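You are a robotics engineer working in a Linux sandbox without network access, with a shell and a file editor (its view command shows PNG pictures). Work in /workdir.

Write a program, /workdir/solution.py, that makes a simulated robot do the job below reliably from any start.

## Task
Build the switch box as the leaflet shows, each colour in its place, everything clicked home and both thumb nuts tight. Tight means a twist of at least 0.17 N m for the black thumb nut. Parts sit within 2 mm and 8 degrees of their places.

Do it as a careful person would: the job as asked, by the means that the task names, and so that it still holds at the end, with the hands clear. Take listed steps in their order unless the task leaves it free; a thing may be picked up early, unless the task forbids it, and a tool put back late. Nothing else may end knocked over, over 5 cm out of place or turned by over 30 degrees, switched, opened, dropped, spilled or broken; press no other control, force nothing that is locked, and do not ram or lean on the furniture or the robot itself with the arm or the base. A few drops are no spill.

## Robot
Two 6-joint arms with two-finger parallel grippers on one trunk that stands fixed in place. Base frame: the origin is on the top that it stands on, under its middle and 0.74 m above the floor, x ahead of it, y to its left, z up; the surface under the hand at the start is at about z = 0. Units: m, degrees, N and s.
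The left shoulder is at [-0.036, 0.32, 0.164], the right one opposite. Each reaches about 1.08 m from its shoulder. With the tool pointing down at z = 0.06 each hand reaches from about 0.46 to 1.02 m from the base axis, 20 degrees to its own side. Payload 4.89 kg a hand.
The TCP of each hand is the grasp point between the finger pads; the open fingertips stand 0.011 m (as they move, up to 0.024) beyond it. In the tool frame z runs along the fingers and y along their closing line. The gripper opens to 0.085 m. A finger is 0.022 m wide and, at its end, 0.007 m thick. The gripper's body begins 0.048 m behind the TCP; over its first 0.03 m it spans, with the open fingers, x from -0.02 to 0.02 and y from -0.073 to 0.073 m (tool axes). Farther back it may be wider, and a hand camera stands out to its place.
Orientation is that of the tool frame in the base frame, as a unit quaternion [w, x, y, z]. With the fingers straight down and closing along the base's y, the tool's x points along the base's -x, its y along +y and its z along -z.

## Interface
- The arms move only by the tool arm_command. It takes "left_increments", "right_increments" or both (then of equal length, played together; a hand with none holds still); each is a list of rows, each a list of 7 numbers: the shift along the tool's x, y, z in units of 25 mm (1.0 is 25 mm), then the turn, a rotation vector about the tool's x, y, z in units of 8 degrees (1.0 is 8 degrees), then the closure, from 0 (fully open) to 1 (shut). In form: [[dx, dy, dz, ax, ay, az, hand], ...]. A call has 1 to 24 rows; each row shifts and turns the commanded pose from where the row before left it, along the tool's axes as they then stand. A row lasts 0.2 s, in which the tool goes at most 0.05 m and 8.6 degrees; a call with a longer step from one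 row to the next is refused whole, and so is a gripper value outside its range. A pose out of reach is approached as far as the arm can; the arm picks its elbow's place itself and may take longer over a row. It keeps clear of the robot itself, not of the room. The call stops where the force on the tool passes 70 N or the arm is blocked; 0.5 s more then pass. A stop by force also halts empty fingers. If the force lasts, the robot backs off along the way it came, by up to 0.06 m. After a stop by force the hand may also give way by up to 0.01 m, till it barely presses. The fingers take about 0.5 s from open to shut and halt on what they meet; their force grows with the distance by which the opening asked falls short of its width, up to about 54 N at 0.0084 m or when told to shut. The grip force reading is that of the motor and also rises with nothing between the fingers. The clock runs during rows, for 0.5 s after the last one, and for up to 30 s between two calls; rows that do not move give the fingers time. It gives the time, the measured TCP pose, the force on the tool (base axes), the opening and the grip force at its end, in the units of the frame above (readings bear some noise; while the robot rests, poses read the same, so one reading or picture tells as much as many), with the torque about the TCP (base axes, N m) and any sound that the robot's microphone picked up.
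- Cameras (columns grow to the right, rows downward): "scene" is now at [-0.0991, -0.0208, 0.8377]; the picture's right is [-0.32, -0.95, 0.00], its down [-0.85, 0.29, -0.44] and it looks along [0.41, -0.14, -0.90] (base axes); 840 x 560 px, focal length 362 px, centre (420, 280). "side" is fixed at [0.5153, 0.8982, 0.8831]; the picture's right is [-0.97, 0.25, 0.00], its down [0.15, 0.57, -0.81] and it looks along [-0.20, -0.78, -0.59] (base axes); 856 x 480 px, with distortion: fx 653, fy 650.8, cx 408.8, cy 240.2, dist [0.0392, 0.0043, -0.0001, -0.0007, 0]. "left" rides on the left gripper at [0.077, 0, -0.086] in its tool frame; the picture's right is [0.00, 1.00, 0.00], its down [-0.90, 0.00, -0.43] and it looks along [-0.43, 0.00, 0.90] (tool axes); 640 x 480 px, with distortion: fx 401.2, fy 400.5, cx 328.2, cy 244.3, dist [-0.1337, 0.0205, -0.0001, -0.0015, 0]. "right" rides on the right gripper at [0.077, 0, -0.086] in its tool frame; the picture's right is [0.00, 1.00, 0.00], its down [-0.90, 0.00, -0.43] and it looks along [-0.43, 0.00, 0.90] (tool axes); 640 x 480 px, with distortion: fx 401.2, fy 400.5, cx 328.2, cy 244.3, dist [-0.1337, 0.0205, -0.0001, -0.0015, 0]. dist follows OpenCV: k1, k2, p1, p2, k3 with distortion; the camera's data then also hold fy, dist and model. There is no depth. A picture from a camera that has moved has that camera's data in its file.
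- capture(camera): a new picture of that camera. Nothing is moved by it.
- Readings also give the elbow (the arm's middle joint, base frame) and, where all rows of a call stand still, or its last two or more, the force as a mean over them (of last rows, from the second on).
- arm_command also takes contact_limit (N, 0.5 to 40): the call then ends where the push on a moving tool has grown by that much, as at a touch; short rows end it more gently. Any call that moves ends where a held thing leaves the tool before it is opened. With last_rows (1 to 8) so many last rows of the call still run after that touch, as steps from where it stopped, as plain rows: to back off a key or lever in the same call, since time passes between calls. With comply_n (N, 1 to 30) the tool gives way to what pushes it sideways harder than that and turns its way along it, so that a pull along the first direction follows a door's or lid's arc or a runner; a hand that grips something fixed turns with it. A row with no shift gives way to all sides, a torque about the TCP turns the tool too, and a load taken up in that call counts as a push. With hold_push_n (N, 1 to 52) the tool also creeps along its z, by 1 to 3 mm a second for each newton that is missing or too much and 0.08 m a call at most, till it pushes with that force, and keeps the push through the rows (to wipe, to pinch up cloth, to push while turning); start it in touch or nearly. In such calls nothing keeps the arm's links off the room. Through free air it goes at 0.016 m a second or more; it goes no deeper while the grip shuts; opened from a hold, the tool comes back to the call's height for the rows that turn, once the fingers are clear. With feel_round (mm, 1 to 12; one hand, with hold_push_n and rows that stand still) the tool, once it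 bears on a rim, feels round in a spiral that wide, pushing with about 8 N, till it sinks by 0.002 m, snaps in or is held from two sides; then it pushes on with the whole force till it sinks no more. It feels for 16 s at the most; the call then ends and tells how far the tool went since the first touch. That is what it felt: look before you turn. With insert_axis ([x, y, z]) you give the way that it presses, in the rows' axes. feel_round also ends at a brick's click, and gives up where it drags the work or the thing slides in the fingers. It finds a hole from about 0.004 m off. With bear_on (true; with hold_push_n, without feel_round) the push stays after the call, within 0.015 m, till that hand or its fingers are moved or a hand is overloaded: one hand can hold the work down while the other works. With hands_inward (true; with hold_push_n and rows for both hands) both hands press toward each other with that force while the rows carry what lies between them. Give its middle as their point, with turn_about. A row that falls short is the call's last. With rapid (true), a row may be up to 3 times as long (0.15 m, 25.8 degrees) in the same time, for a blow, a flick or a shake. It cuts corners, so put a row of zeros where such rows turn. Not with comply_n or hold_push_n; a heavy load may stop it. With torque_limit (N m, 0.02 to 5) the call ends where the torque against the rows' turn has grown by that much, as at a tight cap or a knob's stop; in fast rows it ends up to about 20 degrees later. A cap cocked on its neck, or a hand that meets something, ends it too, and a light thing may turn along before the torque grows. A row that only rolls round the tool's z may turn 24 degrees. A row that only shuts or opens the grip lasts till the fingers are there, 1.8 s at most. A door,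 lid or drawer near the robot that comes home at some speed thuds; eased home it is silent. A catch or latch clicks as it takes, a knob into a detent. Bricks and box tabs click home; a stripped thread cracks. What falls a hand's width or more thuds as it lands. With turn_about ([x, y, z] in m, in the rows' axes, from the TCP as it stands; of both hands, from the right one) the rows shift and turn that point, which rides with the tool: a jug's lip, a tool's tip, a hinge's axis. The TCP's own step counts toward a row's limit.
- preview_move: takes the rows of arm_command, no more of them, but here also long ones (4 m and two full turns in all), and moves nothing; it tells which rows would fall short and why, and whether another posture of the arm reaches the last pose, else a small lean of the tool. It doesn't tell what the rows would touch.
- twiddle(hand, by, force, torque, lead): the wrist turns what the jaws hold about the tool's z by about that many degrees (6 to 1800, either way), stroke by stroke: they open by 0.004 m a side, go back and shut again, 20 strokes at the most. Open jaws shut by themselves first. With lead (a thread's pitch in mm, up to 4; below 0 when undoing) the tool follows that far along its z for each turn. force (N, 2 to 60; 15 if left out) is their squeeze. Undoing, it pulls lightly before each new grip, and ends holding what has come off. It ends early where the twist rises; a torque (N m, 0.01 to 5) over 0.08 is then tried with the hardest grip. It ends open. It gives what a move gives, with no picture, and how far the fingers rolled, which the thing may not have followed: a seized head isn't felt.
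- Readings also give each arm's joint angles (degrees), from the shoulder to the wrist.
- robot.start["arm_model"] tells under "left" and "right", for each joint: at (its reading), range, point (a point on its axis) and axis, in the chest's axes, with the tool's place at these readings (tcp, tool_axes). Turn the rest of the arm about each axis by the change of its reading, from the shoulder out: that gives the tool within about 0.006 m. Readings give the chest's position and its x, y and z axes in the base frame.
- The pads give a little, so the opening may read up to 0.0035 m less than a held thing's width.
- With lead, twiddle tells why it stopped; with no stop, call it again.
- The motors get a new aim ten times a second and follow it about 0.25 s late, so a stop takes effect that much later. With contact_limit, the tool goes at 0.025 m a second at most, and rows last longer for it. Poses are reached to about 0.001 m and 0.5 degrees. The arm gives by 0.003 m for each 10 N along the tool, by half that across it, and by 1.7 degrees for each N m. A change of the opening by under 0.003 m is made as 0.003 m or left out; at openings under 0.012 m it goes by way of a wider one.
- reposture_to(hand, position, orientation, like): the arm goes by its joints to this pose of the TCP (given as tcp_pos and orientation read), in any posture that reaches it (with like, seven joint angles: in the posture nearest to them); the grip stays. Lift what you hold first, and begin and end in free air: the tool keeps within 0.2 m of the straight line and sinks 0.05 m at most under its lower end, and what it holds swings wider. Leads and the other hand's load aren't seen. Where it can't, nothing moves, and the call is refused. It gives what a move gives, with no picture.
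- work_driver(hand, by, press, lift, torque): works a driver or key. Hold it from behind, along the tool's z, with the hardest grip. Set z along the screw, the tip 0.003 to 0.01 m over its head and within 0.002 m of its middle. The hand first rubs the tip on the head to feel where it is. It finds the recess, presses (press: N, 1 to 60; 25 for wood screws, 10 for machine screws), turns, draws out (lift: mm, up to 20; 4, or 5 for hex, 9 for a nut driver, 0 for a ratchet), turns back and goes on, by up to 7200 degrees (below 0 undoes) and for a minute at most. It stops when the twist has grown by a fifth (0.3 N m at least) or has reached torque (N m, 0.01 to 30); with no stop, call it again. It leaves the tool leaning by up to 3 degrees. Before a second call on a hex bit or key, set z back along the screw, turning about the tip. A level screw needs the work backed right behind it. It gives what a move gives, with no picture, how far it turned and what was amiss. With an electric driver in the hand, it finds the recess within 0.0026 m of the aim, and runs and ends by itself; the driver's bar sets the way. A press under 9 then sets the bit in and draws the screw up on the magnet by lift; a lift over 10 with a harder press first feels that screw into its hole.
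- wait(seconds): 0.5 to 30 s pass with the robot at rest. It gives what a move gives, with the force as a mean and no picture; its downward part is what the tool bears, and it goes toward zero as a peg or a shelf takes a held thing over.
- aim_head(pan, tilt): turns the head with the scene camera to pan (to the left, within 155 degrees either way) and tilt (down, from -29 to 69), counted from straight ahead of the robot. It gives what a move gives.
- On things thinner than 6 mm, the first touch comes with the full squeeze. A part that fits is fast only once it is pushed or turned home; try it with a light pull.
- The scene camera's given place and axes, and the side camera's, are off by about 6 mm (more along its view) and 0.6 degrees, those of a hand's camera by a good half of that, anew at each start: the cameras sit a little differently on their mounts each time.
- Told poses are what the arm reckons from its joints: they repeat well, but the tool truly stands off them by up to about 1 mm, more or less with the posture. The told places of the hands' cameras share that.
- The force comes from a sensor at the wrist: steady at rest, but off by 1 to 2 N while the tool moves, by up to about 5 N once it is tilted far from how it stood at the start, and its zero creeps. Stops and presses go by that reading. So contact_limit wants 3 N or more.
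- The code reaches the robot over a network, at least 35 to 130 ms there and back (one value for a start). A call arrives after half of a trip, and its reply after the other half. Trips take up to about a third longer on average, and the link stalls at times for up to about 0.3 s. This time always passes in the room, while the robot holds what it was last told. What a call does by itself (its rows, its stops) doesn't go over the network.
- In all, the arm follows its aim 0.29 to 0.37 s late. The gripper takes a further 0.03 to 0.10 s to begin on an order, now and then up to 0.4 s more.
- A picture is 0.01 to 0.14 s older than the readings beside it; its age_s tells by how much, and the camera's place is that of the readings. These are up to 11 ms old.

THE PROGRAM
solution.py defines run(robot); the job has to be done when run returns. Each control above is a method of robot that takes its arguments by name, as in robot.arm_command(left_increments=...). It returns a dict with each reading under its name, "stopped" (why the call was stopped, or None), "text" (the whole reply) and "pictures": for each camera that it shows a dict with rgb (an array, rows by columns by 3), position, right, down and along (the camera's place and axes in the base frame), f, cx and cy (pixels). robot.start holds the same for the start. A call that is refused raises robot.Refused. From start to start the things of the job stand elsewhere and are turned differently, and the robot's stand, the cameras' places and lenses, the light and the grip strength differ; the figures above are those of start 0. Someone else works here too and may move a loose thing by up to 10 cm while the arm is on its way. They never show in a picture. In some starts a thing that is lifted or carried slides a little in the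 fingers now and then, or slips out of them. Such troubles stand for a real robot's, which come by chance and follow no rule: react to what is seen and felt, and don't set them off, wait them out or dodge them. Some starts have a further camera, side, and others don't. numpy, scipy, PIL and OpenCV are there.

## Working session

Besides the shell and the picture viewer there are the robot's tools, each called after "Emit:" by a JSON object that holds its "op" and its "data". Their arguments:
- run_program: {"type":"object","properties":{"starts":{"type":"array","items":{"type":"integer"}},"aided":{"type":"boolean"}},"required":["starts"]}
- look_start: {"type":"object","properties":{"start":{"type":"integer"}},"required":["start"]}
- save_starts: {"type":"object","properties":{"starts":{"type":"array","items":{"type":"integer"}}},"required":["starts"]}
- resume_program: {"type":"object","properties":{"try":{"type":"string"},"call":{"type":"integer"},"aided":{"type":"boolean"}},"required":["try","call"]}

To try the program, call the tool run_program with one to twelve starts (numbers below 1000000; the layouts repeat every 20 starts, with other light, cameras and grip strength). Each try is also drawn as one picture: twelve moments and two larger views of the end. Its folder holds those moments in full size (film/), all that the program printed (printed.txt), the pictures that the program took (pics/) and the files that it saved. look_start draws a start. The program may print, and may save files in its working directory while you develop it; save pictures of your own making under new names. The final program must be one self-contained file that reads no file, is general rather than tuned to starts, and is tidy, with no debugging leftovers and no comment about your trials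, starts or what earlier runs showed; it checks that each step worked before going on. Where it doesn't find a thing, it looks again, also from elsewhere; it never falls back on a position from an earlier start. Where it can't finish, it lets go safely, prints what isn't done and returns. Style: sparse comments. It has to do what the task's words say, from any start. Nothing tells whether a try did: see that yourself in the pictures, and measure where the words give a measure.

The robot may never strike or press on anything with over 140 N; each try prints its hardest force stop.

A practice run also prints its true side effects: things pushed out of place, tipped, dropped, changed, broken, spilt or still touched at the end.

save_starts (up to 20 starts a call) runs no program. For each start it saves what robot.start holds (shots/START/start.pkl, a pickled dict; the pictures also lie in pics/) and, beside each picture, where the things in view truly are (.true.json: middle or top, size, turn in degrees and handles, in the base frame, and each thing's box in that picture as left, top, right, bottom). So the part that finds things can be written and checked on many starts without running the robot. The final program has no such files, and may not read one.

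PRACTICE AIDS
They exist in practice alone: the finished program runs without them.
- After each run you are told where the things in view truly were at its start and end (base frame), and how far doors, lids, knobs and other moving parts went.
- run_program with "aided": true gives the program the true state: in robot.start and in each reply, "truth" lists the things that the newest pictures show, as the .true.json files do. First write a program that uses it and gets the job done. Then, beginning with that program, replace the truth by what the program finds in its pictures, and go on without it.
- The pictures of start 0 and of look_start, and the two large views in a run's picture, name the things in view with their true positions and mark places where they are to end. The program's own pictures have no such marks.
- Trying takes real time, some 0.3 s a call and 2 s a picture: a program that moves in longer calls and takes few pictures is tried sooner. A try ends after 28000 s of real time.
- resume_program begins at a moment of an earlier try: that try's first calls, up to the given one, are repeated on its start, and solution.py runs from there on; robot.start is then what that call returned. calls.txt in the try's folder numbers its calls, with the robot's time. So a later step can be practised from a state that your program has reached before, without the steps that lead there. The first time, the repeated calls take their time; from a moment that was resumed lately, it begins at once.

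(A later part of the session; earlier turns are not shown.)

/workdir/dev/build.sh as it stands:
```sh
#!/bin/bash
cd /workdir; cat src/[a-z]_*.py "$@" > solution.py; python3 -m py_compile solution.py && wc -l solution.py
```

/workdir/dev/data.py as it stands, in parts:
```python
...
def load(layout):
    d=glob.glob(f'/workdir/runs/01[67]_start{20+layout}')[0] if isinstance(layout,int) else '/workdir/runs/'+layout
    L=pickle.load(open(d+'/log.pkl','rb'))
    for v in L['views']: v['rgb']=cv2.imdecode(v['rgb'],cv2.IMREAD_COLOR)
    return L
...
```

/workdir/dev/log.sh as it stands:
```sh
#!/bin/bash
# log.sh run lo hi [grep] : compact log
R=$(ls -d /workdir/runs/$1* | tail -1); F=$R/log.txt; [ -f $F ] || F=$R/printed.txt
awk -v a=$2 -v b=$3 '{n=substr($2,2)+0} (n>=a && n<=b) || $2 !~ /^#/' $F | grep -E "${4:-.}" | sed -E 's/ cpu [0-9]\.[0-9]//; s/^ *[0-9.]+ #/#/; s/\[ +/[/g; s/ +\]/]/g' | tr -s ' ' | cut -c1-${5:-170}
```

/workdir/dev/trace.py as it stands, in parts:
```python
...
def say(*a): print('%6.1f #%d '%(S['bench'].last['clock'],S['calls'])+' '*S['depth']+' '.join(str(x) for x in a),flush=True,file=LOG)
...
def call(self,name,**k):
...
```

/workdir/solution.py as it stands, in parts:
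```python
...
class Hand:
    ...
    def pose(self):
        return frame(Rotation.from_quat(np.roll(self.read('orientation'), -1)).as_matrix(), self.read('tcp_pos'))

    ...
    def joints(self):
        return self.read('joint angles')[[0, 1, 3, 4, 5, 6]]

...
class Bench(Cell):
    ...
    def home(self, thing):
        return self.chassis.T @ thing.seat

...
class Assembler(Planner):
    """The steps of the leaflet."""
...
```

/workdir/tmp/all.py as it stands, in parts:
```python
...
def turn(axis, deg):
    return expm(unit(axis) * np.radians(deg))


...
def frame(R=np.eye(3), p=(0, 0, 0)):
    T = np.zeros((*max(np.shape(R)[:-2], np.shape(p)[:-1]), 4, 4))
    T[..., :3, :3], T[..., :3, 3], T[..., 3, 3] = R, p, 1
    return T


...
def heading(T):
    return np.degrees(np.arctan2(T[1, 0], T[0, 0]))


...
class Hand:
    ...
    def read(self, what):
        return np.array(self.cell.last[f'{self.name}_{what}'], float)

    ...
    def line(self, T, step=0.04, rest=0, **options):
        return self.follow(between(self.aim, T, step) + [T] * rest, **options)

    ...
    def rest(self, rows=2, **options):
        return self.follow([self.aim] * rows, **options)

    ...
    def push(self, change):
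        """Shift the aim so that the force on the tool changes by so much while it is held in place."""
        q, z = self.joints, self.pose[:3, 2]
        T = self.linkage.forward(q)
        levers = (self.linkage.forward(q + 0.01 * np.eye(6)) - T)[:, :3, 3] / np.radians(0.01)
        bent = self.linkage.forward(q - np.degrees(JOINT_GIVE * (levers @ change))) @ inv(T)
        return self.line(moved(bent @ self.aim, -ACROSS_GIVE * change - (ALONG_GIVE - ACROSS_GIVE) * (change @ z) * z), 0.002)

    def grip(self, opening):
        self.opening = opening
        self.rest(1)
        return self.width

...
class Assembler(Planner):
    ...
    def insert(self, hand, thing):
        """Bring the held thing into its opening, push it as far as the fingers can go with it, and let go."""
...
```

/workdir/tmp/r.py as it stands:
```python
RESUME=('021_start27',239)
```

```bash
cd /workdir; sed -n 318,345p runs/024_start44/calls.txt | cut -c1-330; cat > tmp/g.py <<'E'
import sys,pickle,numpy as np
sys.path.insert(0,'dev')
np.set_printoptions(suppress=True,precision=2,linewidth=200)
def records(p):
    f=open(p,'rb')
    while True:
        try: yield pickle.load(f)
        except EOFError: return
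run,lo,hi=sys.argv[1],int(sys.argv[2]),int(sys.argv[3])
for c,h,k,r,T,q,F,w in records(f'runs/{run}/moves.pkl'):
    if lo<=c<=hi: print(c,h,(T[:3,3]*1e3).round(2).tolist(),'F',F,'w %.1f'%(w*1e3),'j6 %.1f'%q[5])
E
python3 tmp/g.py 024_start44 329 433
```

```text
318 499.3 s arm_command
319 501.8 s arm_command
320 501.9 s capture
321 503.0 s arm_command
322 565.4 s twiddle
323 565.5 s capture
324 566.6 s arm_command
325 630.3 s twiddle
326 630.4 s capture
327 631.4 s arm_command
328 667.1 s twiddle
329 667.2 s capture
330 668.2 s arm_command
331 669.4 s wait
332 670.5 s wait
333 671.6 s wait
334 672.7 s wait
335 673.9 s wait
336 675.0 s wait
337 676.1 s wait
338 677.2 s wait
339 678.4 s arm_command
340 679.4 s arm_command
341 680.4 s arm_command
342 681.5 s wait
343 682.7 s wait
344 683.6 s arm_command
345 684.6 s arm_command
330 left [330.7, 149.1, 91.9] F [-0.5  0.7 -1.1] w 37.6 j6 11.7
339 left [330.6, 149.1, 92.0] F [-0.4  0.6 -1. ] w 24.8 j6 11.7
340 left [330.7, 149.1, 92.0] F [-1.8  1.5  3.3] w 24.8 j6 11.7
341 left [330.7, 149.1, 92.0] F [-0.5 -0.7  2.2] w 24.8 j6 4.4
344 left [330.7, 149.0, 92.0] F [1.7 0.6 5.4] w 24.8 j6 4.0
345 left [330.7, 149.0, 92.0] F [-0.8  0.1  3.9] w 24.8 j6 -3.5
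348 left [330.7, 149.0, 92.0] F [3.  0.9 3.7] w 24.8 j6 -3.9
349 left [330.6, 149.0, 91.9] F [1.9 0.9 3.2] w 24.8 j6 -11.2
360 left [330.6, 149.0, 91.6] F [-0.7  1.7  5.1] w 24.8 j6 -11.9
361 left [330.6, 149.0, 91.5] F [-1.1  0.6  5.6] w 24.8 j6 -19.4
364 left [330.5, 149.1, 91.5] F [-0.2  0.6  3.8] w 24.8 j6 -20.1
365 left [330.4, 149.3, 91.4] F [-1.2  0.   5.2] w 24.8 j6 -27.3
368 left [330.4, 149.2, 91.3] F [-0.1  1.2  4.6] w 24.8 j6 -28.2
369 left [330.6, 149.0, 91.1] F [-1.2  0.2  4.8] w 24.3 j6 -35.5
372 left [330.4, 148.9, 90.9] F [ 1.  -2.2  4.2] w 24.3 j6 -36.1
373 left [330.2, 149.7, 91.0] F [-1.1  1.1  6.3] w 24.0 j6 -43.4
384 left [330.3, 149.6, 90.6] F [1.5 1.1 4.1] w 24.0 j6 -44.1
385 left [330.5, 149.6, 90.6] F [-1.2  0.3  5.6] w 24.3 j6 -51.2
396 left [330.4, 149.8, 90.5] F [0.6 0.1 3.1] w 24.3 j6 -52.1
397 left [330.4, 149.8, 90.4] F [-1.4  0.4  6.2] w 24.3 j6 -59.0
408 left [330.3, 149.8, 90.2] F [ 3.7 -0.5 -0.4] w 24.3 j6 -59.9
409 left [330.3, 150.1, 90.1] F [3.6 0.7 2.6] w 24.3 j6 -66.8
412 left [330.1, 150.0, 90.1] F [-2.   0.8  6. ] w 24.3 j6 -67.8
413 left [330.5, 150.1, 89.8] F [0.  0.1 3. ] w 24.8 j6 -75.2
424 left [330.4, 150.2, 89.7] F [3.5 0.7 1. ] w 24.8 j6 -76.1
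425 left [330.4, 150.3, 89.6] F [3.3 1.  1.8] w 24.8 j6 -83.3
428 left [329.6, 150.3, 89.5] F [-1.6  1.6  1.9] w 24.8 j6 -83.9
429 left [329.9, 150.4, 89.5] F [ 0.4  0.  -0.6] w 24.3 j6 -91.9
432 left [329.8, 150.4, 89.4] F [-0.4  0.3 -0.8] w 34.4 j6 -92.3
433 left [330.3, 148.7, 92.0] F [ 0.2  0.7 -1.4] w 34.4 j6 11.8
```

```bash
cd /workdir; cat > dev/x_nut.py <<'E'
def tell(self, tag):
    self.call('capture', camera='scene')
    out=[]
    for t in self.last['truth']:
        if any(w in t['name'] for w in ('nut','chassis')) and (t['centre'][2]>0.05 or 'chassis' in t['name']): out.append((t['name'], np.round(np.array(t['centre'])*1e3,2).tolist(), t['yaw']))
    say(tag, out)
def build(self):
    hand=self.hands[0]; nut=self.parts[5]
    for h in self.hands: h.aim, h.opening, h.load = h.pose, h.width, None
    nut.grip=None; nut.T=self.home(nut)
    self.call('capture', camera='scene'); say([t for t in self.last['truth'] if 'nut' in t['name']])
    tell(self,'start')
    for torque in (0.12,0.17,0.17,0.22,0.22,0.27,0.27,0.33,0.33,0.4,0.4):
        t=self.last['clock']
        r=self.call('twiddle', hand=hand.name, by=120, force=15, lead=0.8, torque=torque)
        say(torque, 'dt %.1f'%(self.last['clock']-t), [l for l in self.last['text'].split('\n') if not l.startswith(('left_','right_','chest','head','clock'))], hand.pose[:3,3]*1e3, hand.joints[5], hand.width)
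        tell(self,'after')
Assembler.build=build
E
echo "RESUME=('024_start44',290)" > tmp/r.py; dev/build.sh dev/trace.py dev/x_nut.py tmp/r.py; cp runs/024_start44/solution.py tmp/sol024.py
```

```text
2140 solution.py
```

Emit:
{"op": "resume_program", "data": {"try": "024_start44", "call": 328, "aided": true}}

```text
start 44: the program ran to its end; ended at 801 s after 24 calls; force stops 0; side effects: none; picture: runs/025_start44/film.png
truly, at the start (base frame, m): steel chassis middle [0.238, 0.132, 0.036], turned -170.0 degrees; grey cover middle [0.27, 0.323, 0.028], turned 177.0 degrees; brown blade fuse middle [0.391, -0.036, 0.002], turned -33.0 degrees; red blade fuse middle [0.471, -0.043, 0.002], turned 40.0 degrees; blue blade fuse middle [0.258, 0.024, 0.002], turned 57.0 degrees; yellow blade fuse middle [0.335, -0.022, 0.002], turned -123.0 degrees; plug-in relay middle [0.465, -0.116, 0.008], turned -34.0 degrees; black thumb nut middle [0.433, -0.295, 0.008], turned 9.0 degrees; black thumb nut middle [0.425, -0.353, 0.008], turned 83.0 degrees; panel voltmeter middle [0.203, -0.226, 0.011], turned 112.0 degrees; red rocker switch middle [0.418, 0.146, 0.007], turned -10.0 degrees; green rocker switch middle [0.273, -0.079, 0.007], turned -141.0 degrees; yellow rocker switch middle [0.373, -0.421, 0.007], turned 70.0 degrees; blue rocker switch middle [0.155, -0.051, 0.007], turned 103.0 degrees; red pilot lamp middle [0.463, 0.016, 0.006], turned 37.0 degrees; green pilot lamp middle [0.288, -0.036, 0.006], turned -171.0 degrees
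truly, at the end (base frame, m): steel chassis middle [0.235, 0.132, 0.036], turned -170.0 degrees; grey cover middle [0.235, 0.132, 0.033], turned -170.0 degrees; brown blade fuse middle [0.174, 0.122, 0.017], turned -170.0 degrees; red blade fuse middle [0.221, 0.13, 0.017], turned -170.0 degrees; blue blade fuse middle [0.245, 0.134, 0.017], turned -170.0 degrees; yellow blade fuse middle [0.197, 0.126, 0.017], turned -170.0 degrees; plug-in relay middle [0.286, 0.141, 0.023], turned -170.0 degrees; black thumb nut middle [0.331, 0.148, 0.069], turned 145.0 degrees; black thumb nut middle [0.425, -0.353, 0.008], turned 83.0 degrees; panel voltmeter middle [0.203, -0.226, 0.011], turned 112.0 degrees; red rocker switch middle [0.418, 0.146, 0.007], turned -10.0 degrees; green rocker switch middle [0.273, -0.079, 0.007], turned -141.0 degrees; yellow rocker switch middle [0.373, -0.421, 0.007], turned 70.0 degrees; blue rocker switch middle [0.155, -0.051, 0.007], turned 103.0 degrees; red pilot lamp middle [0.463, 0.016, 0.006], turned 37.0 degrees; green pilot lamp middle [0.288, -0.036, 0.006], turned -171.0 degrees
```

```bash
cd /workdir; cut -c1-420 runs/025_start44/log.txt
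```

```text
 667.1 #291 [{'name': 'black thumb nut', 'centre': [0.33, 0.149, 0.069], 'size': [0.025, 0.025, 0.016], 'yaw': -164.0, 'tilt': 0, 'foot_top_z': [0.061, 0.077]}, {'name': 'black thumb nut', 'centre': [0.425, -0.353, 0.008], 'size': [0.025, 0.025, 0.016], 'yaw': 83.0, 'tilt': 0, 'foot_top_z': [0.0, 0.016]}]
 667.1 #292 start [('steel chassis', [235.0, 132.0, 36.0], -170.0), ('black thumb nut', [330.0, 149.0, 69.0], -164.0)]
 679.2 #293   ! the twist at the wrist rose to the torque asked for fingers rolled: 0.0
 679.2 #293 0.12 dt 12.1 ['fingers rolled: 0.0', 'strokes: 2', 'stopped: the twist at the wrist rose to the torque asked for'] [330.5 149.2  92.2] 9.9 0.0376
 679.2 #294 after [('steel chassis', [235.0, 132.0, 36.0], -170.0), ('black thumb nut', [330.0, 149.0, 69.0], -167.0)]
 692.1 #295   ! the twist at the wrist rose to the torque asked for fingers rolled: 5.0
 692.1 #295 0.17 dt 12.9 ['fingers rolled: 5.0', 'strokes: 2', 'stopped: the twist at the wrist rose to the torque asked for'] [330.6 149.2  92.3] -8.1 0.0376
 692.1 #296 after [('steel chassis', [235.0, 132.0, 36.0], -170.0), ('black thumb nut', [330.0, 149.0, 69.0], 173.0)]
 704.4 #297   ! the twist at the wrist rose to the torque asked for fingers rolled: 0.0
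 704.4 #297 0.17 dt 12.3 ['fingers rolled: 0.0', 'strokes: 2', 'stopped: the twist at the wrist rose to the torque asked for'] [330.7 148.8  92.4] -10.7 0.0376
 704.4 #298 after [('steel chassis', [235.0, 132.0, 36.0], -170.0), ('black thumb nut', [330.0, 149.0, 69.0], 169.0)]
 716.3 #299   ! the twist at the wrist rose to the torque asked for fingers rolled: 0.0
 716.3 #299 0.22 dt 11.9 ['fingers rolled: 0.0', 'strokes: 2', 'stopped: the twist at the wrist rose to the torque asked for'] [330.7 148.4  92.5] -11.2 0.0371
 716.3 #300 after [('steel chassis', [235.0, 131.0, 36.0], -170.0), ('black thumb nut', [331.0, 148.0, 69.0], 163.0)]
 728.2 #301   ! the twist at the wrist rose to the torque asked for fingers rolled: 0.0
 728.2 #301 0.22 dt 11.9 ['fingers rolled: 0.0', 'strokes: 2', 'stopped: the twist at the wrist rose to the torque asked for'] [330.8 148.1  92.6] -11.1 0.0371
 728.2 #302 after [('steel chassis', [235.0, 132.0, 36.0], -170.0), ('black thumb nut', [330.0, 148.0, 69.0], 159.0)]
 740.1 #303   ! the twist at the wrist rose to the torque asked for fingers rolled: 0.0
 740.1 #303 0.27 dt 11.9 ['fingers rolled: 0.0', 'strokes: 2', 'stopped: the twist at the wrist rose to the torque asked for'] [330.9 148.1  92.6] -12.0 0.036
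 740.1 #304 after [('steel chassis', [235.0, 132.0, 36.0], -170.0), ('black thumb nut', [330.0, 148.0, 69.0], 158.0)]
 752.1 #305   ! the twist at the wrist rose to the torque asked for fingers rolled: 0.0
 752.1 #305 0.27 dt 12.0 ['fingers rolled: 0.0', 'strokes: 2', 'stopped: the twist at the wrist rose to the torque asked for'] [331.  148.   92.7] -13.7 0.036
 752.1 #306 after [('steel chassis', [235.0, 132.0, 36.0], -170.0), ('black thumb nut', [330.0, 148.0, 69.0], 157.0)]
 764.4 #307   ! the twist at the wrist rose to the torque asked for fingers rolled: 0.0
 764.4 #307 0.33 dt 12.3 ['fingers rolled: 0.0', 'strokes: 2', 'stopped: the twist at the wrist rose to the torque asked for'] [331.1 147.9  92.8] -14.6 0.036
 764.4 #308 after [('steel chassis', [235.0, 132.0, 36.0], -170.0), ('black thumb nut', [330.0, 148.0, 69.0], 155.0)]
 776.6 #309   ! the twist at the wrist rose to the torque asked for fingers rolled: 0.0
 776.6 #309 0.33 dt 12.2 ['fingers rolled: 0.0', 'strokes: 2', 'stopped: the twist at the wrist rose to the torque asked for'] [331.3 147.8  92.9] -18.5 0.0365
 776.6 #310 after [('steel chassis', [235.0, 132.0, 36.0], -170.0), ('black thumb nut', [331.0, 148.0, 69.0], 151.0)]
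 788.6 #311   ! the twist at the wrist rose to the torque asked for fingers rolled: 0.0
 788.6 #311 0.4 dt 12.0 ['fingers rolled: 0.0', 'strokes: 2', 'stopped: the twist at the wrist rose to the torque asked for'] [331.1 147.7  93. ] -21.1 0.0365
 788.6 #312 after [('steel chassis', [235.0, 132.0, 36.0], -170.0), ('black thumb nut', [331.0, 148.0, 69.0], 148.0)]
 801.0 #313   ! the twist at the wrist rose to the torque asked for fingers rolled: 0.0
 801.0 #313 0.4 dt 12.4 ['fingers rolled: 0.0', 'strokes: 2', 'stopped: the twist at the wrist rose to the torque asked for'] [331.2 147.7  93. ] -24.2 0.0365
 801.0 #314 after [('steel chassis', [235.0, 132.0, 36.0], -170.0), ('black thumb nut', [331.0, 148.0, 69.0], 145.0)]
 801.0 #314 END cpu 1
```

```bash
cd /workdir; cat > dev/x_nut.py <<'E'
def yaws(self):
    self.call('capture', camera='scene')
    n=[t['yaw'] for t in self.last['truth'] if 'nut' in t['name'] and t['centre'][2]>0.05]
    c=[t['yaw'] for t in self.last['truth'] if 'chassis' in t['name']]
    return n, c
def series(self, hand, n):
    M=[];F=[]
    for _ in range(n):
        hand.rest(1); M.append(hand.read('moment')); F.append(hand.force)
    M=np.array(M);F=np.array(F)
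    return 'Mz %.3f sd %.3f'%(M[:,2].mean(),M[:,2].std()), 'Mxy',M[:,:2].mean(0),M[:,:2].std(0),'F',F.mean(0),F.std(0), 'w %.1f ff %.0f'%(hand.width*1e3,hand.read('finger_force')), 'z %.1f'%(hand.pose[2,3]*1e3), 'j6 %.1f'%hand.joints[5]
def build(self):
    hand=self.hands[0]; nut=self.parts[5]
    for h in self.hands: h.aim, h.opening, h.load = h.pose, h.width, None
    nut.grip=None; nut.T=self.home(nut)
    start=hand.aim
    say('open',*series(self,hand,6),yaws(self))
    for opening in (0.0235,0.0205,0.0175,0):
        hand.grip(0.034); hand.grip(opening)
        say('grip',opening,*series(self,hand,8))
    for opening in (0.0225,0.019,0):
        hand.grip(0.034); hand.line(start); hand.grip(opening)
        say('--- stroke',opening,yaws(self))
        for k in range(7):
            hand.line(hand.aim @ frame(turn(Z, 12)))
            say(k,*series(self,hand,6),yaws(self))
Assembler.build=build
E
dev/build.sh dev/trace.py dev/x_nut.py tmp/r.py
```

```text
2149 solution.py
```

Emit:
{"op": "resume_program", "data": {"try": "024_start44", "call": 328, "aided": true}}

```text
start 44: the program ran to its end; ended at 889 s after 227 calls; force stops 0; side effects: sb nut1 is still touched; picture: runs/026_start44/film.png
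truly, at the start (base frame, m): steel chassis middle [0.238, 0.132, 0.036], turned -170.0 degrees; grey cover middle [0.27, 0.323, 0.028], turned 177.0 degrees; brown blade fuse middle [0.391, -0.036, 0.002], turned -33.0 degrees; red blade fuse middle [0.471, -0.043, 0.002], turned 40.0 degrees; blue blade fuse middle [0.258, 0.024, 0.002], turned 57.0 degrees; yellow blade fuse middle [0.335, -0.022, 0.002], turned -123.0 degrees; plug-in relay middle [0.465, -0.116, 0.008], turned -34.0 degrees; black thumb nut middle [0.433, -0.295, 0.008], turned 9.0 degrees; black thumb nut middle [0.425, -0.353, 0.008], turned 83.0 degrees; panel voltmeter middle [0.203, -0.226, 0.011], turned 112.0 degrees; red rocker switch middle [0.418, 0.146, 0.007], turned -10.0 degrees; green rocker switch middle [0.273, -0.079, 0.007], turned -141.0 degrees; yellow rocker switch middle [0.373, -0.421, 0.007], turned 70.0 degrees; blue rocker switch middle [0.155, -0.051, 0.007], turned 103.0 degrees; red pilot lamp middle [0.463, 0.016, 0.006], turned 37.0 degrees; green pilot lamp middle [0.288, -0.036, 0.006], turned -171.0 degrees
truly, at the end (base frame, m): steel chassis middle [0.245, 0.195, 0.036], turned 152.0 degrees; grey cover middle [0.245, 0.194, 0.033], turned 152.0 degrees; red blade fuse middle [0.232, 0.201, 0.017], turned 152.0 degrees; yellow blade fuse middle [0.211, 0.212, 0.017], turned 152.0 degrees; plug-in relay middle [0.291, 0.171, 0.023], turned 152.0 degrees; black thumb nut middle [0.331, 0.15, 0.07], turned 104.0 degrees; black thumb nut middle [0.425, -0.353, 0.008], turned 83.0 degrees; panel voltmeter middle [0.203, -0.226, 0.011], turned 112.0 degrees; red rocker switch middle [0.418, 0.146, 0.007], turned -10.0 degrees; green rocker switch middle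 [0.273, -0.079, 0.007], turned -141.0 degrees; yellow rocker switch middle [0.373, -0.421, 0.007], turned 70.0 degrees; blue rocker switch middle [0.155, -0.051, 0.007], turned 103.0 degrees; red pilot lamp middle [0.463, 0.016, 0.006], turned 37.0 degrees; green pilot lamp middle [0.288, -0.036, 0.006], turned -171.0 degrees; yellow pilot lamp middle [0.403, -0.072, 0.006], turned -175.0 degrees; blue pilot lamp middle [0.231, -0.418, 0.006], turned -11.0 degrees
```

```bash
cd /workdir; dev/log.sh 026 0 9999 . 220
```

```text
#297 open Mz -0.018 sd 0.004 Mxy [-0.12 -0.04] [0.01 0.01] F [-0.33 0.55 -1.12] [0.07 0.1 0.12] w 37.6 ff 0 z 92.1 j6 11.5 ([-164.0], [-170.0])
#307 grip 0.0235 Mz -0.008 sd 0.025 Mxy [-0.14 -0.03] [0.08 0.03] F [-0.17 0.55 -1.01] [0.33 0.15 0.13] w 24.8 ff 16 z 92.1 j6 11.5
#317 grip 0.0205 Mz -0.029 sd 0.041 Mxy [-0.08 -0.01] [0.08 0.05] F [-0.38 0.37 -0.56] [0.45 0.49 0.45] w 24.8 ff 22 z 92.1 j6 11.5
#327 grip 0.0175 Mz 0.014 sd 0.050 Mxy [-0.05 -0.03] [0.11 0.09] F [-0.29 0.51 -0.24] [0.78 0.58 0.71] w 24.8 ff 45 z 92.2 j6 11.6
#337 grip 0 Mz -0.018 sd 0.052 Mxy [0.06 -0.05] [0.06 0.07] F [-0.19 -0.05 0.04] [0.4 0.29 0.41] w 24.8 ff 46 z 92.3 j6 11.8
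#341 --- stroke 0.0225 ([-164.0], [-169.0])
#349 0 Mz 0.005 sd 0.032 Mxy [-0.04 -0.] [0.08 0.06] F [-0.03 0.03 -0.55] [0.37 0.2 0.32] w 24.8 ff 16 z 92.3 j6 -0.2 ([-172.0], [-169.0])
#357 1 Mz 0.033 sd 0.019 Mxy [-0.09 -0.01] [0.04 0.05] F [-0.2 0.17 -0.63] [0.22 0.23 0.22] w 24.0 ff 17 z 92.2 j6 -12.3 ([-172.0], [-169.0])
#365 2 Mz 0.037 sd 0.091 Mxy [-0.11 -0.02] [0.06 0.07] F [-0.48 0.57 0.3] [1.04 0.28 0.88] w 24.3 ff 16 z 92.2 j6 -24.2 ([179.0], [-170.0])
#373 3 Mz 0.018 sd 0.041 Mxy [-0.13 0.06] [0.04 0.07] F [-0.25 0.53 -1.05] [0.6 0.17 0.29] w 24.8 ff 18 z 92.1 j6 -36.0 ([176.0], [-170.0])
#381 4 Mz -0.065 sd 0.062 Mxy [-0.1 0.03] [0.05 0.07] F [-0.03 0.58 -0.35] [0.51 0.09 0.3] w 24.8 ff 17 z 92.1 j6 -48.1 ([176.0], [-170.0])
#389 5 Mz 0.050 sd 0.030 Mxy [-0.1 -0.01] [0.02 0.09] F [-0.72 0.93 -0.62] [0.68 0.12 0.49] w 24.3 ff 17 z 92.1 j6 -59.9 ([175.0], [-170.0])
#397 6 Mz 0.002 sd 0.025 Mxy [-0.15 0.09] [0.04 0.06] F [0.17 0.65 -0.43] [0.73 0.31 0.69] w 24.8 ff 19 z 92.0 j6 -72.2 ([175.0], [-170.0])
#401 --- stroke 0.019 ([175.0], [-169.0])
#409 0 Mz 0.083 sd 0.034 Mxy [-0.17 0.06] [0.08 0.07] F [0.13 0.27 -0.35] [0.35 0.46 0.34] w 24.3 ff 26 z 91.8 j6 0.1 ([172.0], [-170.0])
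#417 1 Mz 0.147 sd 0.042 Mxy [-0.18 0.03] [0.1 0.14] F [-0.13 0.58 -1.15] [0.56 0.27 0.08] w 24.3 ff 26 z 91.7 j6 -12.1 ([163.0], [-170.0])
#425 2 Mz 0.015 sd 0.105 Mxy [-0.14 -0.03] [0.14 0.17] F [-0.27 0.13 -0.82] [0.35 0.21 0.22] w 24.8 ff 28 z 91.6 j6 -24.1 ([163.0], [-170.0])
#433 3 Mz -0.033 sd 0.030 Mxy [-0.12 -0.02] [0.07 0.07] F [-0.23 0.72 -1.02] [0.87 0.31 0.34] w 24.3 ff 26 z 92.0 j6 -36.1 ([162.0], [-170.0])
#441 4 Mz 0.100 sd 0.057 Mxy [-0.14 -0.04] [0.01 0.17] F [0.1 0.23 -1.07] [0.43 0.42 0.16] w 24.8 ff 27 z 92.3 j6 -48.1 ([161.0], [-170.0])
#449 5 Mz 0.007 sd 0.065 Mxy [-0.21 -0.08] [0.03 0.21] F [1.23 1.27 -1.12] [0.62 0.44 0.13] w 24.8 ff 27 z 92.5 j6 -59.9 ([160.0], [-170.0])
#457 6 Mz 0.063 sd 0.017 Mxy [-0.14 -0.12] [0.03 0.06] F [0.42 0.6 -0.45] [0.32 0.13 0.16] w 24.0 ff 26 z 92.6 j6 -71.8 ([159.0], [-170.0])
#461 --- stroke 0 ([160.0], [-170.0])
#469 0 Mz 0.135 sd 0.030 Mxy [0.01 -0.03] [0.02 0.03] F [-4.75 -1.18 -0.27] [0.33 0.11 0.27] w 24.8 ff 46 z 91.7 j6 0.2 ([148.0], [-174.0])
#477 1 Mz 0.130 sd 0.059 Mxy [-0.09 -0.01] [0.03 0.02] F [-4.07 -1.03 -0.4] [0.55 0.19 0.19] w 24.8 ff 45 z 91.3 j6 -11.7 ([137.0], [177.0])
#485 2 Mz 0.143 sd 0.048 Mxy [-0.05 -0.04] [0.05 0.08] F [-0.63 -0.7 -1.1] [0.27 0.24 0.15] w 24.8 ff 46 z 91.8 j6 -23.9 ([135.0], [176.0])
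#493 3 Mz 0.130 sd 0.026 Mxy [-0.15 -0.01] [0.03 0.02] F [-3.8 -1.18 -0.43] [0.63 0.17 0.78] w 24.0 ff 46 z 91.7 j6 -35.9 ([135.0], [176.0])
#501 4 Mz 0.175 sd 0.066 Mxy [-0.27 -0.15] [0.05 0.21] F [0.22 -0.37 -0.85] [0.97 0.66 0.24] w 24.3 ff 46 z 91.4 j6 -47.8 ([126.0], [170.0])
#509 5 Mz 0.097 sd 0.051 Mxy [-0.15 -0.21] [0.09 0.16] F [-1.63 0.05 -0.95] [1.97 0.51 0.65] w 24.3 ff 47 z 92.3 j6 -59.9 ([114.0], [160.0])
#517 6 Mz 0.150 sd 0.069 Mxy [-0.07 0.] [0.14 0.24] F [-0.52 -0.75 -0.93] [0.75 0.26 0.2] w 24.3 ff 46 z 92.2 j6 -71.7 ([104.0], [152.0])
#517 END cpu 1
```

```bash
cd /workdir; cat > dev/x_nut.py <<'E'
def yaws(self):
    n=[t['yaw'] for t in self.last['truth'] if 'nut' in t['name'] and t['centre'][2]>0.05]
    c=[t['yaw'] for t in self.last['truth'] if 'chassis' in t['name']]
    return n[0], c[0]
def build(self):
    hand=self.hands[0]; nut=self.parts[5]
    for h in self.hands: h.aim, h.opening, h.load = h.pose, h.width, None
    nut.grip=None; nut.T=self.home(nut)
    start=hand.aim; self.call('capture', camera='scene'); n0,c0=yaws(self)
    hand.rest(2); z=hand.read('moment')[2]; hand.zero=hand.force
    for stroke in range(3):
        hand.grip(0.034); hand.line(start); hand.grip(0)
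        for k in range(34):
            if k%2==0: hand.push(np.clip(0.8 * (7 * Z - hand.force + hand.zero), -3, 5))
            hand.line(hand.aim @ frame(turn(Z, 3)))
            M=[hand.read('moment')[2]-z]
            for _ in range(3):
                hand.rest(1); M.append(hand.read('moment')[2]-z)
            if k%6==5: self.call('capture', camera='scene')
            n,c=yaws(self)
            say(k,'nut',(n0-c0-n+c+180)%360-180,'box',c-c0,'rel %.0f'%((heading(hand.pose)-n)%360),np.array(M),'m %.2f'%np.mean(M),'w %.1f'%(hand.width*1e3),'z %.1f'%(hand.pose[2,3]*1e3),'F %.0f'%(hand.force-hand.zero)[2])
    hand.grip(0.034)
Assembler.build=build
E
dev/build.sh dev/trace.py dev/x_nut.py tmp/r.py
```

```text
2145 solution.py
```

Emit:
{"op": "resume_program", "data": {"try": "024_start44", "call": 328, "aided": true}}

```text
start 44: the program ran to its end; ended at 1147 s after 486 calls; force stops 0; side effects: none; picture: runs/027_start44/film.png
truly, at the start (base frame, m): steel chassis middle [0.238, 0.132, 0.036], turned -170.0 degrees; grey cover middle [0.27, 0.323, 0.028], turned 177.0 degrees; brown blade fuse middle [0.391, -0.036, 0.002], turned -33.0 degrees; red blade fuse middle [0.471, -0.043, 0.002], turned 40.0 degrees; blue blade fuse middle [0.258, 0.024, 0.002], turned 57.0 degrees; yellow blade fuse middle [0.335, -0.022, 0.002], turned -123.0 degrees; plug-in relay middle [0.465, -0.116, 0.008], turned -34.0 degrees; black thumb nut middle [0.433, -0.295, 0.008], turned 9.0 degrees; black thumb nut middle [0.425, -0.353, 0.008], turned 83.0 degrees; panel voltmeter middle [0.203, -0.226, 0.011], turned 112.0 degrees; red rocker switch middle [0.418, 0.146, 0.007], turned -10.0 degrees; green rocker switch middle [0.273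, -0.079, 0.007], turned -141.0 degrees; yellow rocker switch middle [0.373, -0.421, 0.007], turned 70.0 degrees; blue rocker switch middle [0.155, -0.051, 0.007], turned 103.0 degrees; red pilot lamp middle [0.463, 0.016, 0.006], turned 37.0 degrees; green pilot lamp middle [0.288, -0.036, 0.006], turned -171.0 degrees
truly, at the end (base frame, m): steel chassis middle [0.233, 0.133, 0.036], turned -170.0 degrees; grey cover middle [0.233, 0.133, 0.033], turned -170.0 degrees; red blade fuse middle [0.219, 0.131, 0.017], turned -170.0 degrees; yellow blade fuse middle [0.195, 0.126, 0.017], turned -170.0 degrees; plug-in relay middle [0.284, 0.142, 0.023], turned -170.0 degrees; black thumb nut middle [0.328, 0.15, 0.069], turned 97.0 degrees; black thumb nut middle [0.425, -0.353, 0.008], turned 83.0 degrees; panel voltmeter middle [0.203, -0.226, 0.011], turned 112.0 degrees; red rocker switch middle [0.418, 0.146, 0.007], turned -10.0 degrees; green rocker switch middle [0.273, -0.079, 0.007], turned -141.0 degrees; yellow rocker switch middle [0.373, -0.421, 0.007], turned 70.0 degrees; blue rocker switch middle [0.155, -0.051, 0.007], turned 103.0 degrees; red pilot lamp middle [0.463, 0.016, 0.006], turned 37.0 degrees; green pilot lamp middle [0.288, -0.036, 0.006], turned -171.0 degrees; yellow pilot lamp middle [0.403, -0.072, 0.006], turned -175.0 degrees; blue pilot lamp middle [0.231, -0.418, 0.006], turned -11.0 degrees
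```

```bash
cd /workdir; dev/log.sh 027 0 9999 . 220 | cut -d' ' -f2-
```

```text
0 nut 3.0 box 0.0 rel 331 [0.15 0.06 0.08 0.03] m 0.08 w 24.8 z 92.2 F 6
1 nut 6.0 box 0.0 rel 331 [0.18 0.15 -0.06 -0.02] m 0.06 w 24.8 z 92.2 F 7
2 nut 9.0 box 0.0 rel 331 [0.2 0.05 0.07 0.06] m 0.10 w 24.8 z 92.2 F 5
3 nut 12.0 box 0.0 rel 332 [0.22 0.18 0.04 0.07] m 0.13 w 24.8 z 92.2 F 5
4 nut 15.0 box 0.0 rel 331 [0.16 -0.03 0.09 -0.06] m 0.04 w 24.8 z 92.1 F 9
5 nut 17.0 box 0.0 rel 330 [0.18 0.17 0.02 0.1] m 0.12 w 24.8 z 92.1 F 9
6 nut 20.0 box 0.0 rel 330 [0.31 0.25 0.19 0.18] m 0.23 w 24.8 z 92.0 F 5
7 nut 23.0 box 0.0 rel 330 [0.29 0.22 -0.05 -0.07] m 0.10 w 24.8 z 91.9 F 5
8 nut 25.0 box 0.0 rel 329 [0.35 0.01 -0.09 -0.1] m 0.04 w 24.8 z 91.8 F 6
9 nut 28.0 box 0.0 rel 329 [0.3 0.07 0.22 -0.03] m 0.14 w 24.8 z 91.7 F 5
10 nut 30.0 box 0.0 rel 328 [0.38 0.16 0.09 0.09] m 0.18 w 24.8 z 91.6 F 8
11 nut 31.0 box 0.0 rel 326 [0.29 0.06 0.17 0.12] m 0.16 w 24.8 z 91.5 F 7
12 nut 31.0 box 0.0 rel 323 [0.27 0.06 -0.06 -0.13] m 0.04 w 24.8 z 91.2 F 6
13 nut 31.0 box 0.0 rel 320 [0.22 0.12 -0.14 -0.17] m 0.01 w 24.3 z 90.8 F 6
14 nut 31.0 box 0.0 rel 317 [0.24 0.14 0.05 0.03] m 0.11 w 24.3 z 90.7 F 6
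15 nut 32.0 box 0.0 rel 316 [0.3 0.19 0.09 0.1] m 0.17 w 24.0 z 90.6 F 5
16 nut 34.0 box 0.0 rel 315 [0.41 0.26 -0.05 0.1] m 0.18 w 24.0 z 90.4 F 6
17 nut 36.0 box 0.0 rel 314 [0.41 0.15 0.04 0.08] m 0.17 w 24.0 z 90.2 F 6
18 nut 39.0 box 0.0 rel 314 [0.48 0.22 0.14 0.14] m 0.25 w 24.3 z 90.1 F 8
19 nut 42.0 box 0.0 rel 313 [0.46 0.31 0.16 0.16] m 0.27 w 24.3 z 90.1 F 5
20 nut 44.0 box 0.0 rel 313 [0.43 0.33 0.13 0.15] m 0.26 w 24.3 z 89.9 F 8
21 nut 47.0 box 0.0 rel 313 [0.51 0.19 0.05 0.11] m 0.21 w 24.3 z 89.8 F 10
22 nut 49.0 box 0.0 rel 312 [0.4 0.24 0.31 0.14] m 0.27 w 24.3 z 89.7 F 6
23 nut 51.0 box 0.0 rel 311 [0.53 0.22 0.31 0.09] m 0.29 w 24.3 z 89.8 F 6
24 nut 54.0 box 0.0 rel 311 [0.62 0.34 0.2 0.15] m 0.33 w 24.3 z 89.8 F 7
25 nut 56.0 box 0.0 rel 310 [0.6 0.33 0.11 0.25] m 0.32 w 24.3 z 89.7 F 6
26 nut 58.0 box 0.0 rel 309 [0.56 0.32 0.14 0.08] m 0.28 w 24.8 z 89.6 F 6
27 nut 59.0 box 0.0 rel 307 [0.56 0.34 0.26 0.2] m 0.34 w 24.8 z 89.4 F 8
28 nut 60.0 box 0.0 rel 305 [0.48 0.24 0.18 0.19] m 0.27 w 24.8 z 89.3 F 6
29 nut 60.0 box 0.0 rel 302 [0.46 0.28 0.24 0.12] m 0.28 w 24.8 z 89.0 F 6
30 nut 61.0 box 0.0 rel 300 [0.39 0.29 0.06 0.12] m 0.21 w 24.8 z 88.8 F 4
31 nut 61.0 box 0.0 rel 297 [0.38 0.22 0.13 0.] m 0.18 w 24.8 z 88.7 F 10
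32 nut 62.0 box 0.0 rel 294 [0.36 0.2 0.2 0.12] m 0.22 w 24.8 z 88.6 F 1
33 nut 62.0 box 0.0 rel 291 [0.28 0.16 0.01 0.03] m 0.12 w 24.8 z 88.6 F 4
0 nut 63.0 box 0.0 rel 31 [0.47 0.2 0.24 0.08] m 0.25 w 24.8 z 92.0 F 7
1 nut 63.0 box 0.0 rel 29 [0.41 0.22 0.19 0.17] m 0.25 w 24.8 z 92.0 F 5
2 nut 64.0 box 0.0 rel 27 [0.36 0.25 0.09 0.1] m 0.20 w 24.8 z 91.9 F 8
3 nut 64.0 box 0.0 rel 24 [0.32 0.14 0.13 0.06] m 0.16 w 24.8 z 91.8 F 6
4 nut 64.0 box 0.0 rel 20 [0.21 0.01 0.04 -0.09] m 0.04 w 24.3 z 91.5 F 7
5 nut 64.0 box 0.0 rel 17 [0.26 0.17 0.02 -0.06] m 0.10 w 24.3 z 91.4 F 8
6 nut 65.0 box 0.0 rel 16 [0.37 0.34 0.18 -0.01] m 0.22 w 24.0 z 91.3 F 5
7 nut 66.0 box 0.0 rel 14 [0.48 0.27 0.19 0.09] m 0.26 w 24.3 z 91.2 F 6
8 nut 67.0 box 0.0 rel 12 [0.52 0.17 0.04 0.16] m 0.22 w 24.3 z 91.0 F 7
9 nut 68.0 box 0.0 rel 9 [0.49 0.22 0.36 0.] m 0.27 w 24.3 z 90.7 F 8
10 nut 69.0 box 0.0 rel 8 [0.55 0.29 0.21 0.22] m 0.32 w 24.8 z 90.5 F 4
11 nut 70.0 box 0.0 rel 5 [0.43 0.36 0.01 -0.07] m 0.18 w 24.8 z 90.1 F 4
12 nut 71.0 box 0.0 rel 4 [0.43 0.08 0.1 0.25] m 0.21 w 24.8 z 89.8 F 5
13 nut 71.0 box 0.0 rel 0 [0.41 0.31 0.27 0.16] m 0.29 w 24.8 z 89.5 F 6
14 nut 72.0 box 0.0 rel 358 [0.38 0.07 -0.04 -0.08] m 0.08 w 24.8 z 89.3 F 7
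15 nut 72.0 box 0.0 rel 355 [0.31 0.06 -0.07 0.01] m 0.08 w 24.8 z 89.1 F 5
16 nut 72.0 box 0.0 rel 352 [0.28 0.03 -0.16 -0.03] m 0.03 w 24.8 z 88.8 F 8
17 nut 72.0 box 0.0 rel 349 [0.22 0.14 -0.04 -0.01] m 0.08 w 24.3 z 88.6 F 5
18 nut 72.0 box 0.0 rel 346 [0.27 0.24 -0.05 0.17] m 0.16 w 24.3 z 88.5 F 4
19 nut 73.0 box 0.0 rel 345 [0.42 0.33 0.11 0.19] m 0.26 w 24.0 z 88.3 F 8
20 nut 74.0 box 0.0 rel 343 [0.58 0.4 0.29 0.27] m 0.39 w 24.3 z 88.3 F 1
21 nut 75.0 box 0.0 rel 341 [0.55 0.21 0.18 0.15] m 0.27 w 24.3 z 88.2 F 5
22 nut 76.0 box 0.0 rel 339 [0.58 0.41 0.3 0.27] m 0.39 w 24.8 z 88.1 F 5
23 nut 77.0 box 0.0 rel 336 [0.56 0.21 0.1 0.1] m 0.24 w 24.8 z 88.0 F 4
24 nut 78.0 box 0.0 rel 335 [0.47 0.21 0.28 0.09] m 0.26 w 24.8 z 87.8 F 6
25 nut 79.0 box 0.0 rel 333 [0.45 0.3 0.2 0.25] m 0.30 w 24.8 z 87.6 F 7
26 nut 79.0 box 0.0 rel 329 [0.4 0.14 0.16 0.21] m 0.23 w 24.8 z 87.5 F 4
27 nut 80.0 box 0.0 rel 328 [0.35 0.12 0.2 0.22] m 0.22 w 24.8 z 87.4 F 6
28 nut 80.0 box 0.0 rel 324 [0.33 0.27 0.13 0.13] m 0.22 w 24.8 z 87.0 F 4
29 nut 80.0 box 0.0 rel 321 [0.28 0.1 0.2 -0.07] m 0.13 w 24.3 z 86.7 F 6
30 nut 80.0 box 0.0 rel 318 [0.22 -0.01 -0.03 -0.11] m 0.02 w 24.3 z 86.4 F 8
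31 nut 80.0 box 0.0 rel 315 [0.37 0.24 0.03 0.05] m 0.17 w 24.0 z 86.3 F 4
32 nut 81.0 box 0.0 rel 314 [0.44 0.26 0.22 0.16] m 0.27 w 24.0 z 86.2 F 6
33 nut 82.0 box 0.0 rel 312 [0.52 0.31 0.24 0.15] m 0.30 w 24.3 z 86.1 F 9
0 nut 82.0 box 0.0 rel 50 [0.25 0.17 0.09 0.1] m 0.15 w 24.3 z 91.6 F 6
1 nut 82.0 box 0.0 rel 47 [0.25 0.17 0.01 0.08] m 0.13 w 24.3 z 91.5 F 6
2 nut 83.0 box 0.0 rel 45 [0.42 0.19 0.09 0.08] m 0.20 w 24.0 z 91.4 F 6
3 nut 83.0 box 0.0 rel 42 [0.54 0.33 0.29 0.28] m 0.36 w 24.3 z 91.4 F 4
4 nut 84.0 box 0.0 rel 41 [0.55 0.24 0.28 0.01] m 0.27 w 24.3 z 91.3 F 10
5 nut 85.0 box 0.0 rel 39 [0.5 0.48 0.07 0.15] m 0.30 w 24.8 z 91.1 F 9
6 nut 86.0 box 0.0 rel 36 [0.51 0.24 0.08 0.28] m 0.28 w 24.8 z 91.0 F 4
7 nut 87.0 box 0.0 rel 35 [0.44 0.2 0.17 0.06] m 0.22 w 24.8 z 90.9 F 7
8 nut 87.0 box 0.0 rel 31 [0.43 0.14 0.21 0.04] m 0.20 w 24.8 z 90.7 F 7
9 nut 88.0 box 0.0 rel 30 [0.4 0.15 0.24 0.19] m 0.24 w 24.8 z 90.6 F 5
10 nut 88.0 box 0.0 rel 26 [0.37 0.28 0.21 0.01] m 0.22 w 24.8 z 90.5 F 7
11 nut 88.0 box 0.0 rel 23 [0.29 0.14 -0.09 -0.17] m 0.04 w 24.8 z 90.4 F 7
12 nut 88.0 box 0.0 rel 20 [0.24 0.02 -0.01 -0.09] m 0.04 w 24.3 z 90.5 F 6
13 nut 88.0 box 0.0 rel 17 [0.28 0.13 0.09 0.03] m 0.13 w 24.3 z 90.4 F 3
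14 nut 89.0 box 0.0 rel 15 [0.42 0.24 0.28 -0.04] m 0.23 w 24.0 z 90.1 F 12
15 nut 89.0 box 0.0 rel 12 [0.37 0.31 0.09 0.19] m 0.24 w 24.3 z 89.5 F 7
16 nut 90.0 box 0.0 rel 11 [0.51 0.2 0.29 0.2] m 0.30 w 24.3 z 89.3 F 6
17 nut 91.0 box 0.0 rel 9 [0.58 0.28 0.25 0.32] m 0.36 w 24.8 z 89.1 F 2
18 nut 92.0 box 0.0 rel 7 [0.56 0.26 0.17 0.09] m 0.27 w 24.8 z 89.0 F 10
19 nut 92.0 box 0.0 rel 3 [0.47 0.14 0.23 0.03] m 0.22 w 24.8 z 88.7 F 12
20 nut 93.0 box 0.0 rel 2 [0.47 0.16 0.38 0.31] m 0.33 w 24.8 z 88.5 F 6
21 nut 93.0 box 0.0 rel 358 [0.45 0.35 0.05 0.09] m 0.24 w 24.8 z 88.4 F 8
22 nut 94.0 box 0.0 rel 356 [0.38 0.23 0.21 0.05] m 0.22 w 24.8 z 88.1 F 4
23 nut 94.0 box 0.0 rel 353 [0.3 0.03 0.04 0.18] m 0.14 w 24.8 z 88.0 F 0
24 nut 94.0 box 0.0 rel 350 [0.25 0.04 0.13 -0.1] m 0.08 w 24.3 z 87.8 F 9
25 nut 94.0 box 0.0 rel 347 [0.29 0.12 0.07 0.09] m 0.14 w 24.3 z 87.8 F 4
26 nut 94.0 box 0.0 rel 344 [0.44 0.2 0.32 0.06] m 0.26 w 24.0 z 87.5 F 11
27 nut 95.0 box 0.0 rel 343 [0.49 0.25 0.3 0.24] m 0.32 w 24.3 z 86.9 F 10
28 nut 96.0 box 0.0 rel 341 [0.6 0.37 0.28 0.17] m 0.35 w 24.3 z 86.6 F 8
29 nut 97.0 box 0.0 rel 338 [0.62 0.44 0.27 0.27] m 0.40 w 24.3 z 86.4 F 1
30 nut 98.0 box 0.0 rel 337 [0.48 0.27 0.32 0.16] m 0.31 w 24.8 z 86.2 F 13
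31 nut 98.0 box 0.0 rel 334 [0.49 0.4 0.21 0.35] m 0.36 w 24.8 z 86.0 F 7
32 nut 99.0 box 0.0 rel 332 [0.47 0.24 0.21 0.18] m 0.27 w 24.8 z 85.9 F 7
33 nut 99.0 box 0.0 rel 329 [0.43 0.23 0.2 0.18] m 0.26 w 24.8 z 85.9 F 9
END cpu 2
```

```bash
cd /workdir; grep -h -o -E "heard: [a-z ,]*" runs/024*/log.txt | sort | uniq -c; for s in 42 45 48 49 53 55; do echo "== $s"; grep SETBACK runs/024_start$s/log.txt | grep -v "nut it is not home" | cut -c8-90 | head -22; done
```

```text
     69 heard: snap
      1 heard: thud
== 42
#127 SETBACK yellow fuse the grip missed
#189 SETBACK brown fuse the grip missed
#199 SETBACK brown fuse the grip missed
#225 SETBACK brown fuse the grip missed
#406 SETBACK cover it does not go down
== 45
#165 SETBACK yellow fuse it sits badly in the hand
#1295 SETBACK meter the box is not where it was
#1495 SETBACK blue rocker no clear way
#1665 SETBACK yellow lamp it could not be sighted
#1717 SETBACK yellow lamp it could not be sighted
#1771 SETBACK yellow lamp it could not be sighted
#1825 SETBACK yellow lamp it could not be sighted
#1913 SETBACK yellow lamp it could not be sighted
#1966 SETBACK yellow lamp it could not be sighted
#2020 SETBACK yellow lamp it could not be sighted
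#2075 SETBACK yellow lamp it could not be sighted
#2157 SETBACK yellow lamp it could not be sighted
#2211 SETBACK yellow lamp it could not be sighted
== 48
#109 SETBACK red fuse it slipped out of the fingers
#132 SETBACK red fuse no way to grip it
#132 SETBACK red fuse no way to grip it
#132 SETBACK red fuse no way to grip it
#179 SETBACK red fuse no way to grip it
#179 SETBACK red fuse no way to grip it
#179 SETBACK red fuse no way to grip it
#179 SETBACK red fuse no way to grip it
#212 SETBACK red fuse no way to grip it
#212 SETBACK red fuse no way to grip it
== 49
#135 SETBACK yellow fuse the grip missed
#207 SETBACK brown fuse it slipped out of the fingers
#221 SETBACK brown fuse it slipped out of the fingers
#414 SETBACK cover it does not go down
#489 SETBACK cover it does not go down
#581 SETBACK cover it does not go down
#1386 SETBACK second nut the box is not where it was
#2652 SETBACK yellow rocker the grip missed
== 53
#46 SETBACK blue fuse out of reach
== 55
#115 SETBACK red fuse the grip missed
#215 SETBACK brown fuse it slipped out of the fingers
#300 SETBACK brown fuse it is not home
#345 SETBACK brown fuse it could not be sighted
#375 SETBACK brown fuse it could not be sighted
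#441 SETBACK brown fuse it is not home
#470 SETBACK brown fuse it is not home
#496 SETBACK brown fuse it is not home
#665 SETBACK cover the box is not where it was
#680 SETBACK cover the box is not where it was
#690 SETBACK cover the box is not where it was
#698 SETBACK cover the box is not where it was
#699 SETBACK cover no clear way
#737 SETBACK cover the box is not where it was
```

```bash
cd /workdir; dev/log.sh 024_start45 1590 1680 | head -40; cat dev/ov.py; python3 dev/ov.py 024_start45 1610 1640 confirm
```

```text
#1591 hand_over right green lamp -> True
#1592 gauge left 1 merit 0.17 change [1.95 0. -1.57 0.34 1. -0.] w 10.9
#1594 register 0.89 [-0.22 -0.4 -0.21 -0.04 0.03 0.1]
#1594 gauge left 1 merit 0.41 change [-0.18 -0.02 -0.14 -0.43 -2.09 -0.] w 10.9
#1598 register 0.90 [-0.12 0.07 -0.1 -0.11 -0.03 -0.03]
#1598 register 0.81 [-0.26 0.76 -0.19 0.08 0.16 -0.1]
#1598 gauge left 2 merit 0.45 change [-0.66 -0. 1.1 -0.1 0.12 -0.] w 10.9
#1602 left 13.88 side [-0.3 0.08] F [0.5 -0.5 -1.8]
#1602 enter left green lamp -> True
#1607 ! heard: snap
#1608 bear 11.2:0(0,-1) 7.0:1(-0,-0) 3.1:2(0,-0) 2.9:8(-2,0) 1.7:16(-1,2)* 1.7:1(-0,-1)
#1610 ===== yellow lamp [271. -35. 6.]
#1610 any_pick yellow lamp -> pick left w10.6 o21.6 tilt0 p[14.7 0. 21.1]
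#1612 spot ylamp 0.28
#1612 locate yellow lamp -> False
#1612 spot ylamp 0.27
#1612 locate yellow lamp -> False
#1615 spot ylamp 0.38
#1615 search yellow lamp -> None
#1615 any_pick yellow lamp -> pick left w9.5 o20.5 tilt0 p[-12.8 0. 21.1]
#1617 spot ylamp 0.37
#1617 any_pick yellow lamp -> None
#1624 drag yellow lamp left -> None
#1624 any_pick yellow lamp -> pick left w9.5 o20.5 tilt0 p[-12. 0. 21.2]
#1626 spot ylamp 0.00
#1626 locate yellow lamp -> False
#1626 spot ylamp 0.40
#1626 any_pick yellow lamp -> None
#1633 drag yellow lamp left -> None
#1633 any_pick yellow lamp -> pick left w9.5 o20.5 tilt0 p[-12.8 0. 21.2]
#1635 spot ylamp 0.00
#1635 locate yellow lamp -> False
#1635 spot ylamp 0.40
#1635 any_pick yellow lamp -> None
#1642 drag yellow lamp left -> None
#1642 any_pick yellow lamp -> pick left w9.5 o20.5 tilt0 p[-12.8 0. 21.2]
#1644 spot ylamp 0.00
#1644 locate yellow lamp -> False
#1644 spot ylamp 0.39
#1644 any_pick yellow lamp -> None
import sys,glob,cv2,numpy as np
# ov.py run lo hi [pattern] [width]
run=glob.glob('/workdir/runs/%s*'%sys.argv[1])[-1]; lo,hi=int(sys.argv[2]),int(sys.argv[3]); pat=sys.argv[4] if len(sys.argv)>4 else ''
W=int(sys.argv[5]) if len(sys.argv)>5 else 1320
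ims=[cv2.imread(f) for f in sorted(glob.glob(run+'/ov/*.jpg')) if lo<=int(f.split('/')[-1][:4])<=hi and pat in f.split('/')[-1]]
rows=[[]]
for im in ims:
    if sum(i.shape[1] for i in rows[-1])+im.shape[1]>W: rows.append([])
    rows[-1].append(im)
rows=[np.hstack(r) for r in rows]; w=max(r.shape[1] for r in rows)
cv2.imwrite('/workdir/tmp/m.png',np.vstack([cv2.copyMakeBorder(r,0,0,0,w-r.shape[1],0) for r in rows])); print(len(ims),len(rows))Traceback (most recent call last):
  File "/workdir/dev/ov.py", line 10, in <module>
    rows=[np.hstack(r) for r in rows]; w=max(r.shape[1] for r in rows)
          ~~~~~~~~~^^^
    return _nx.concatenate(arrs, 1, dtype=dtype, casting=casting)
           ~~~~~~~~~~~~~~~^^^^^^^^^^^^^^^^^^^^^^^^^^^^^^^^^^^^^^^
ValueError: need at least one array to concatenate
```

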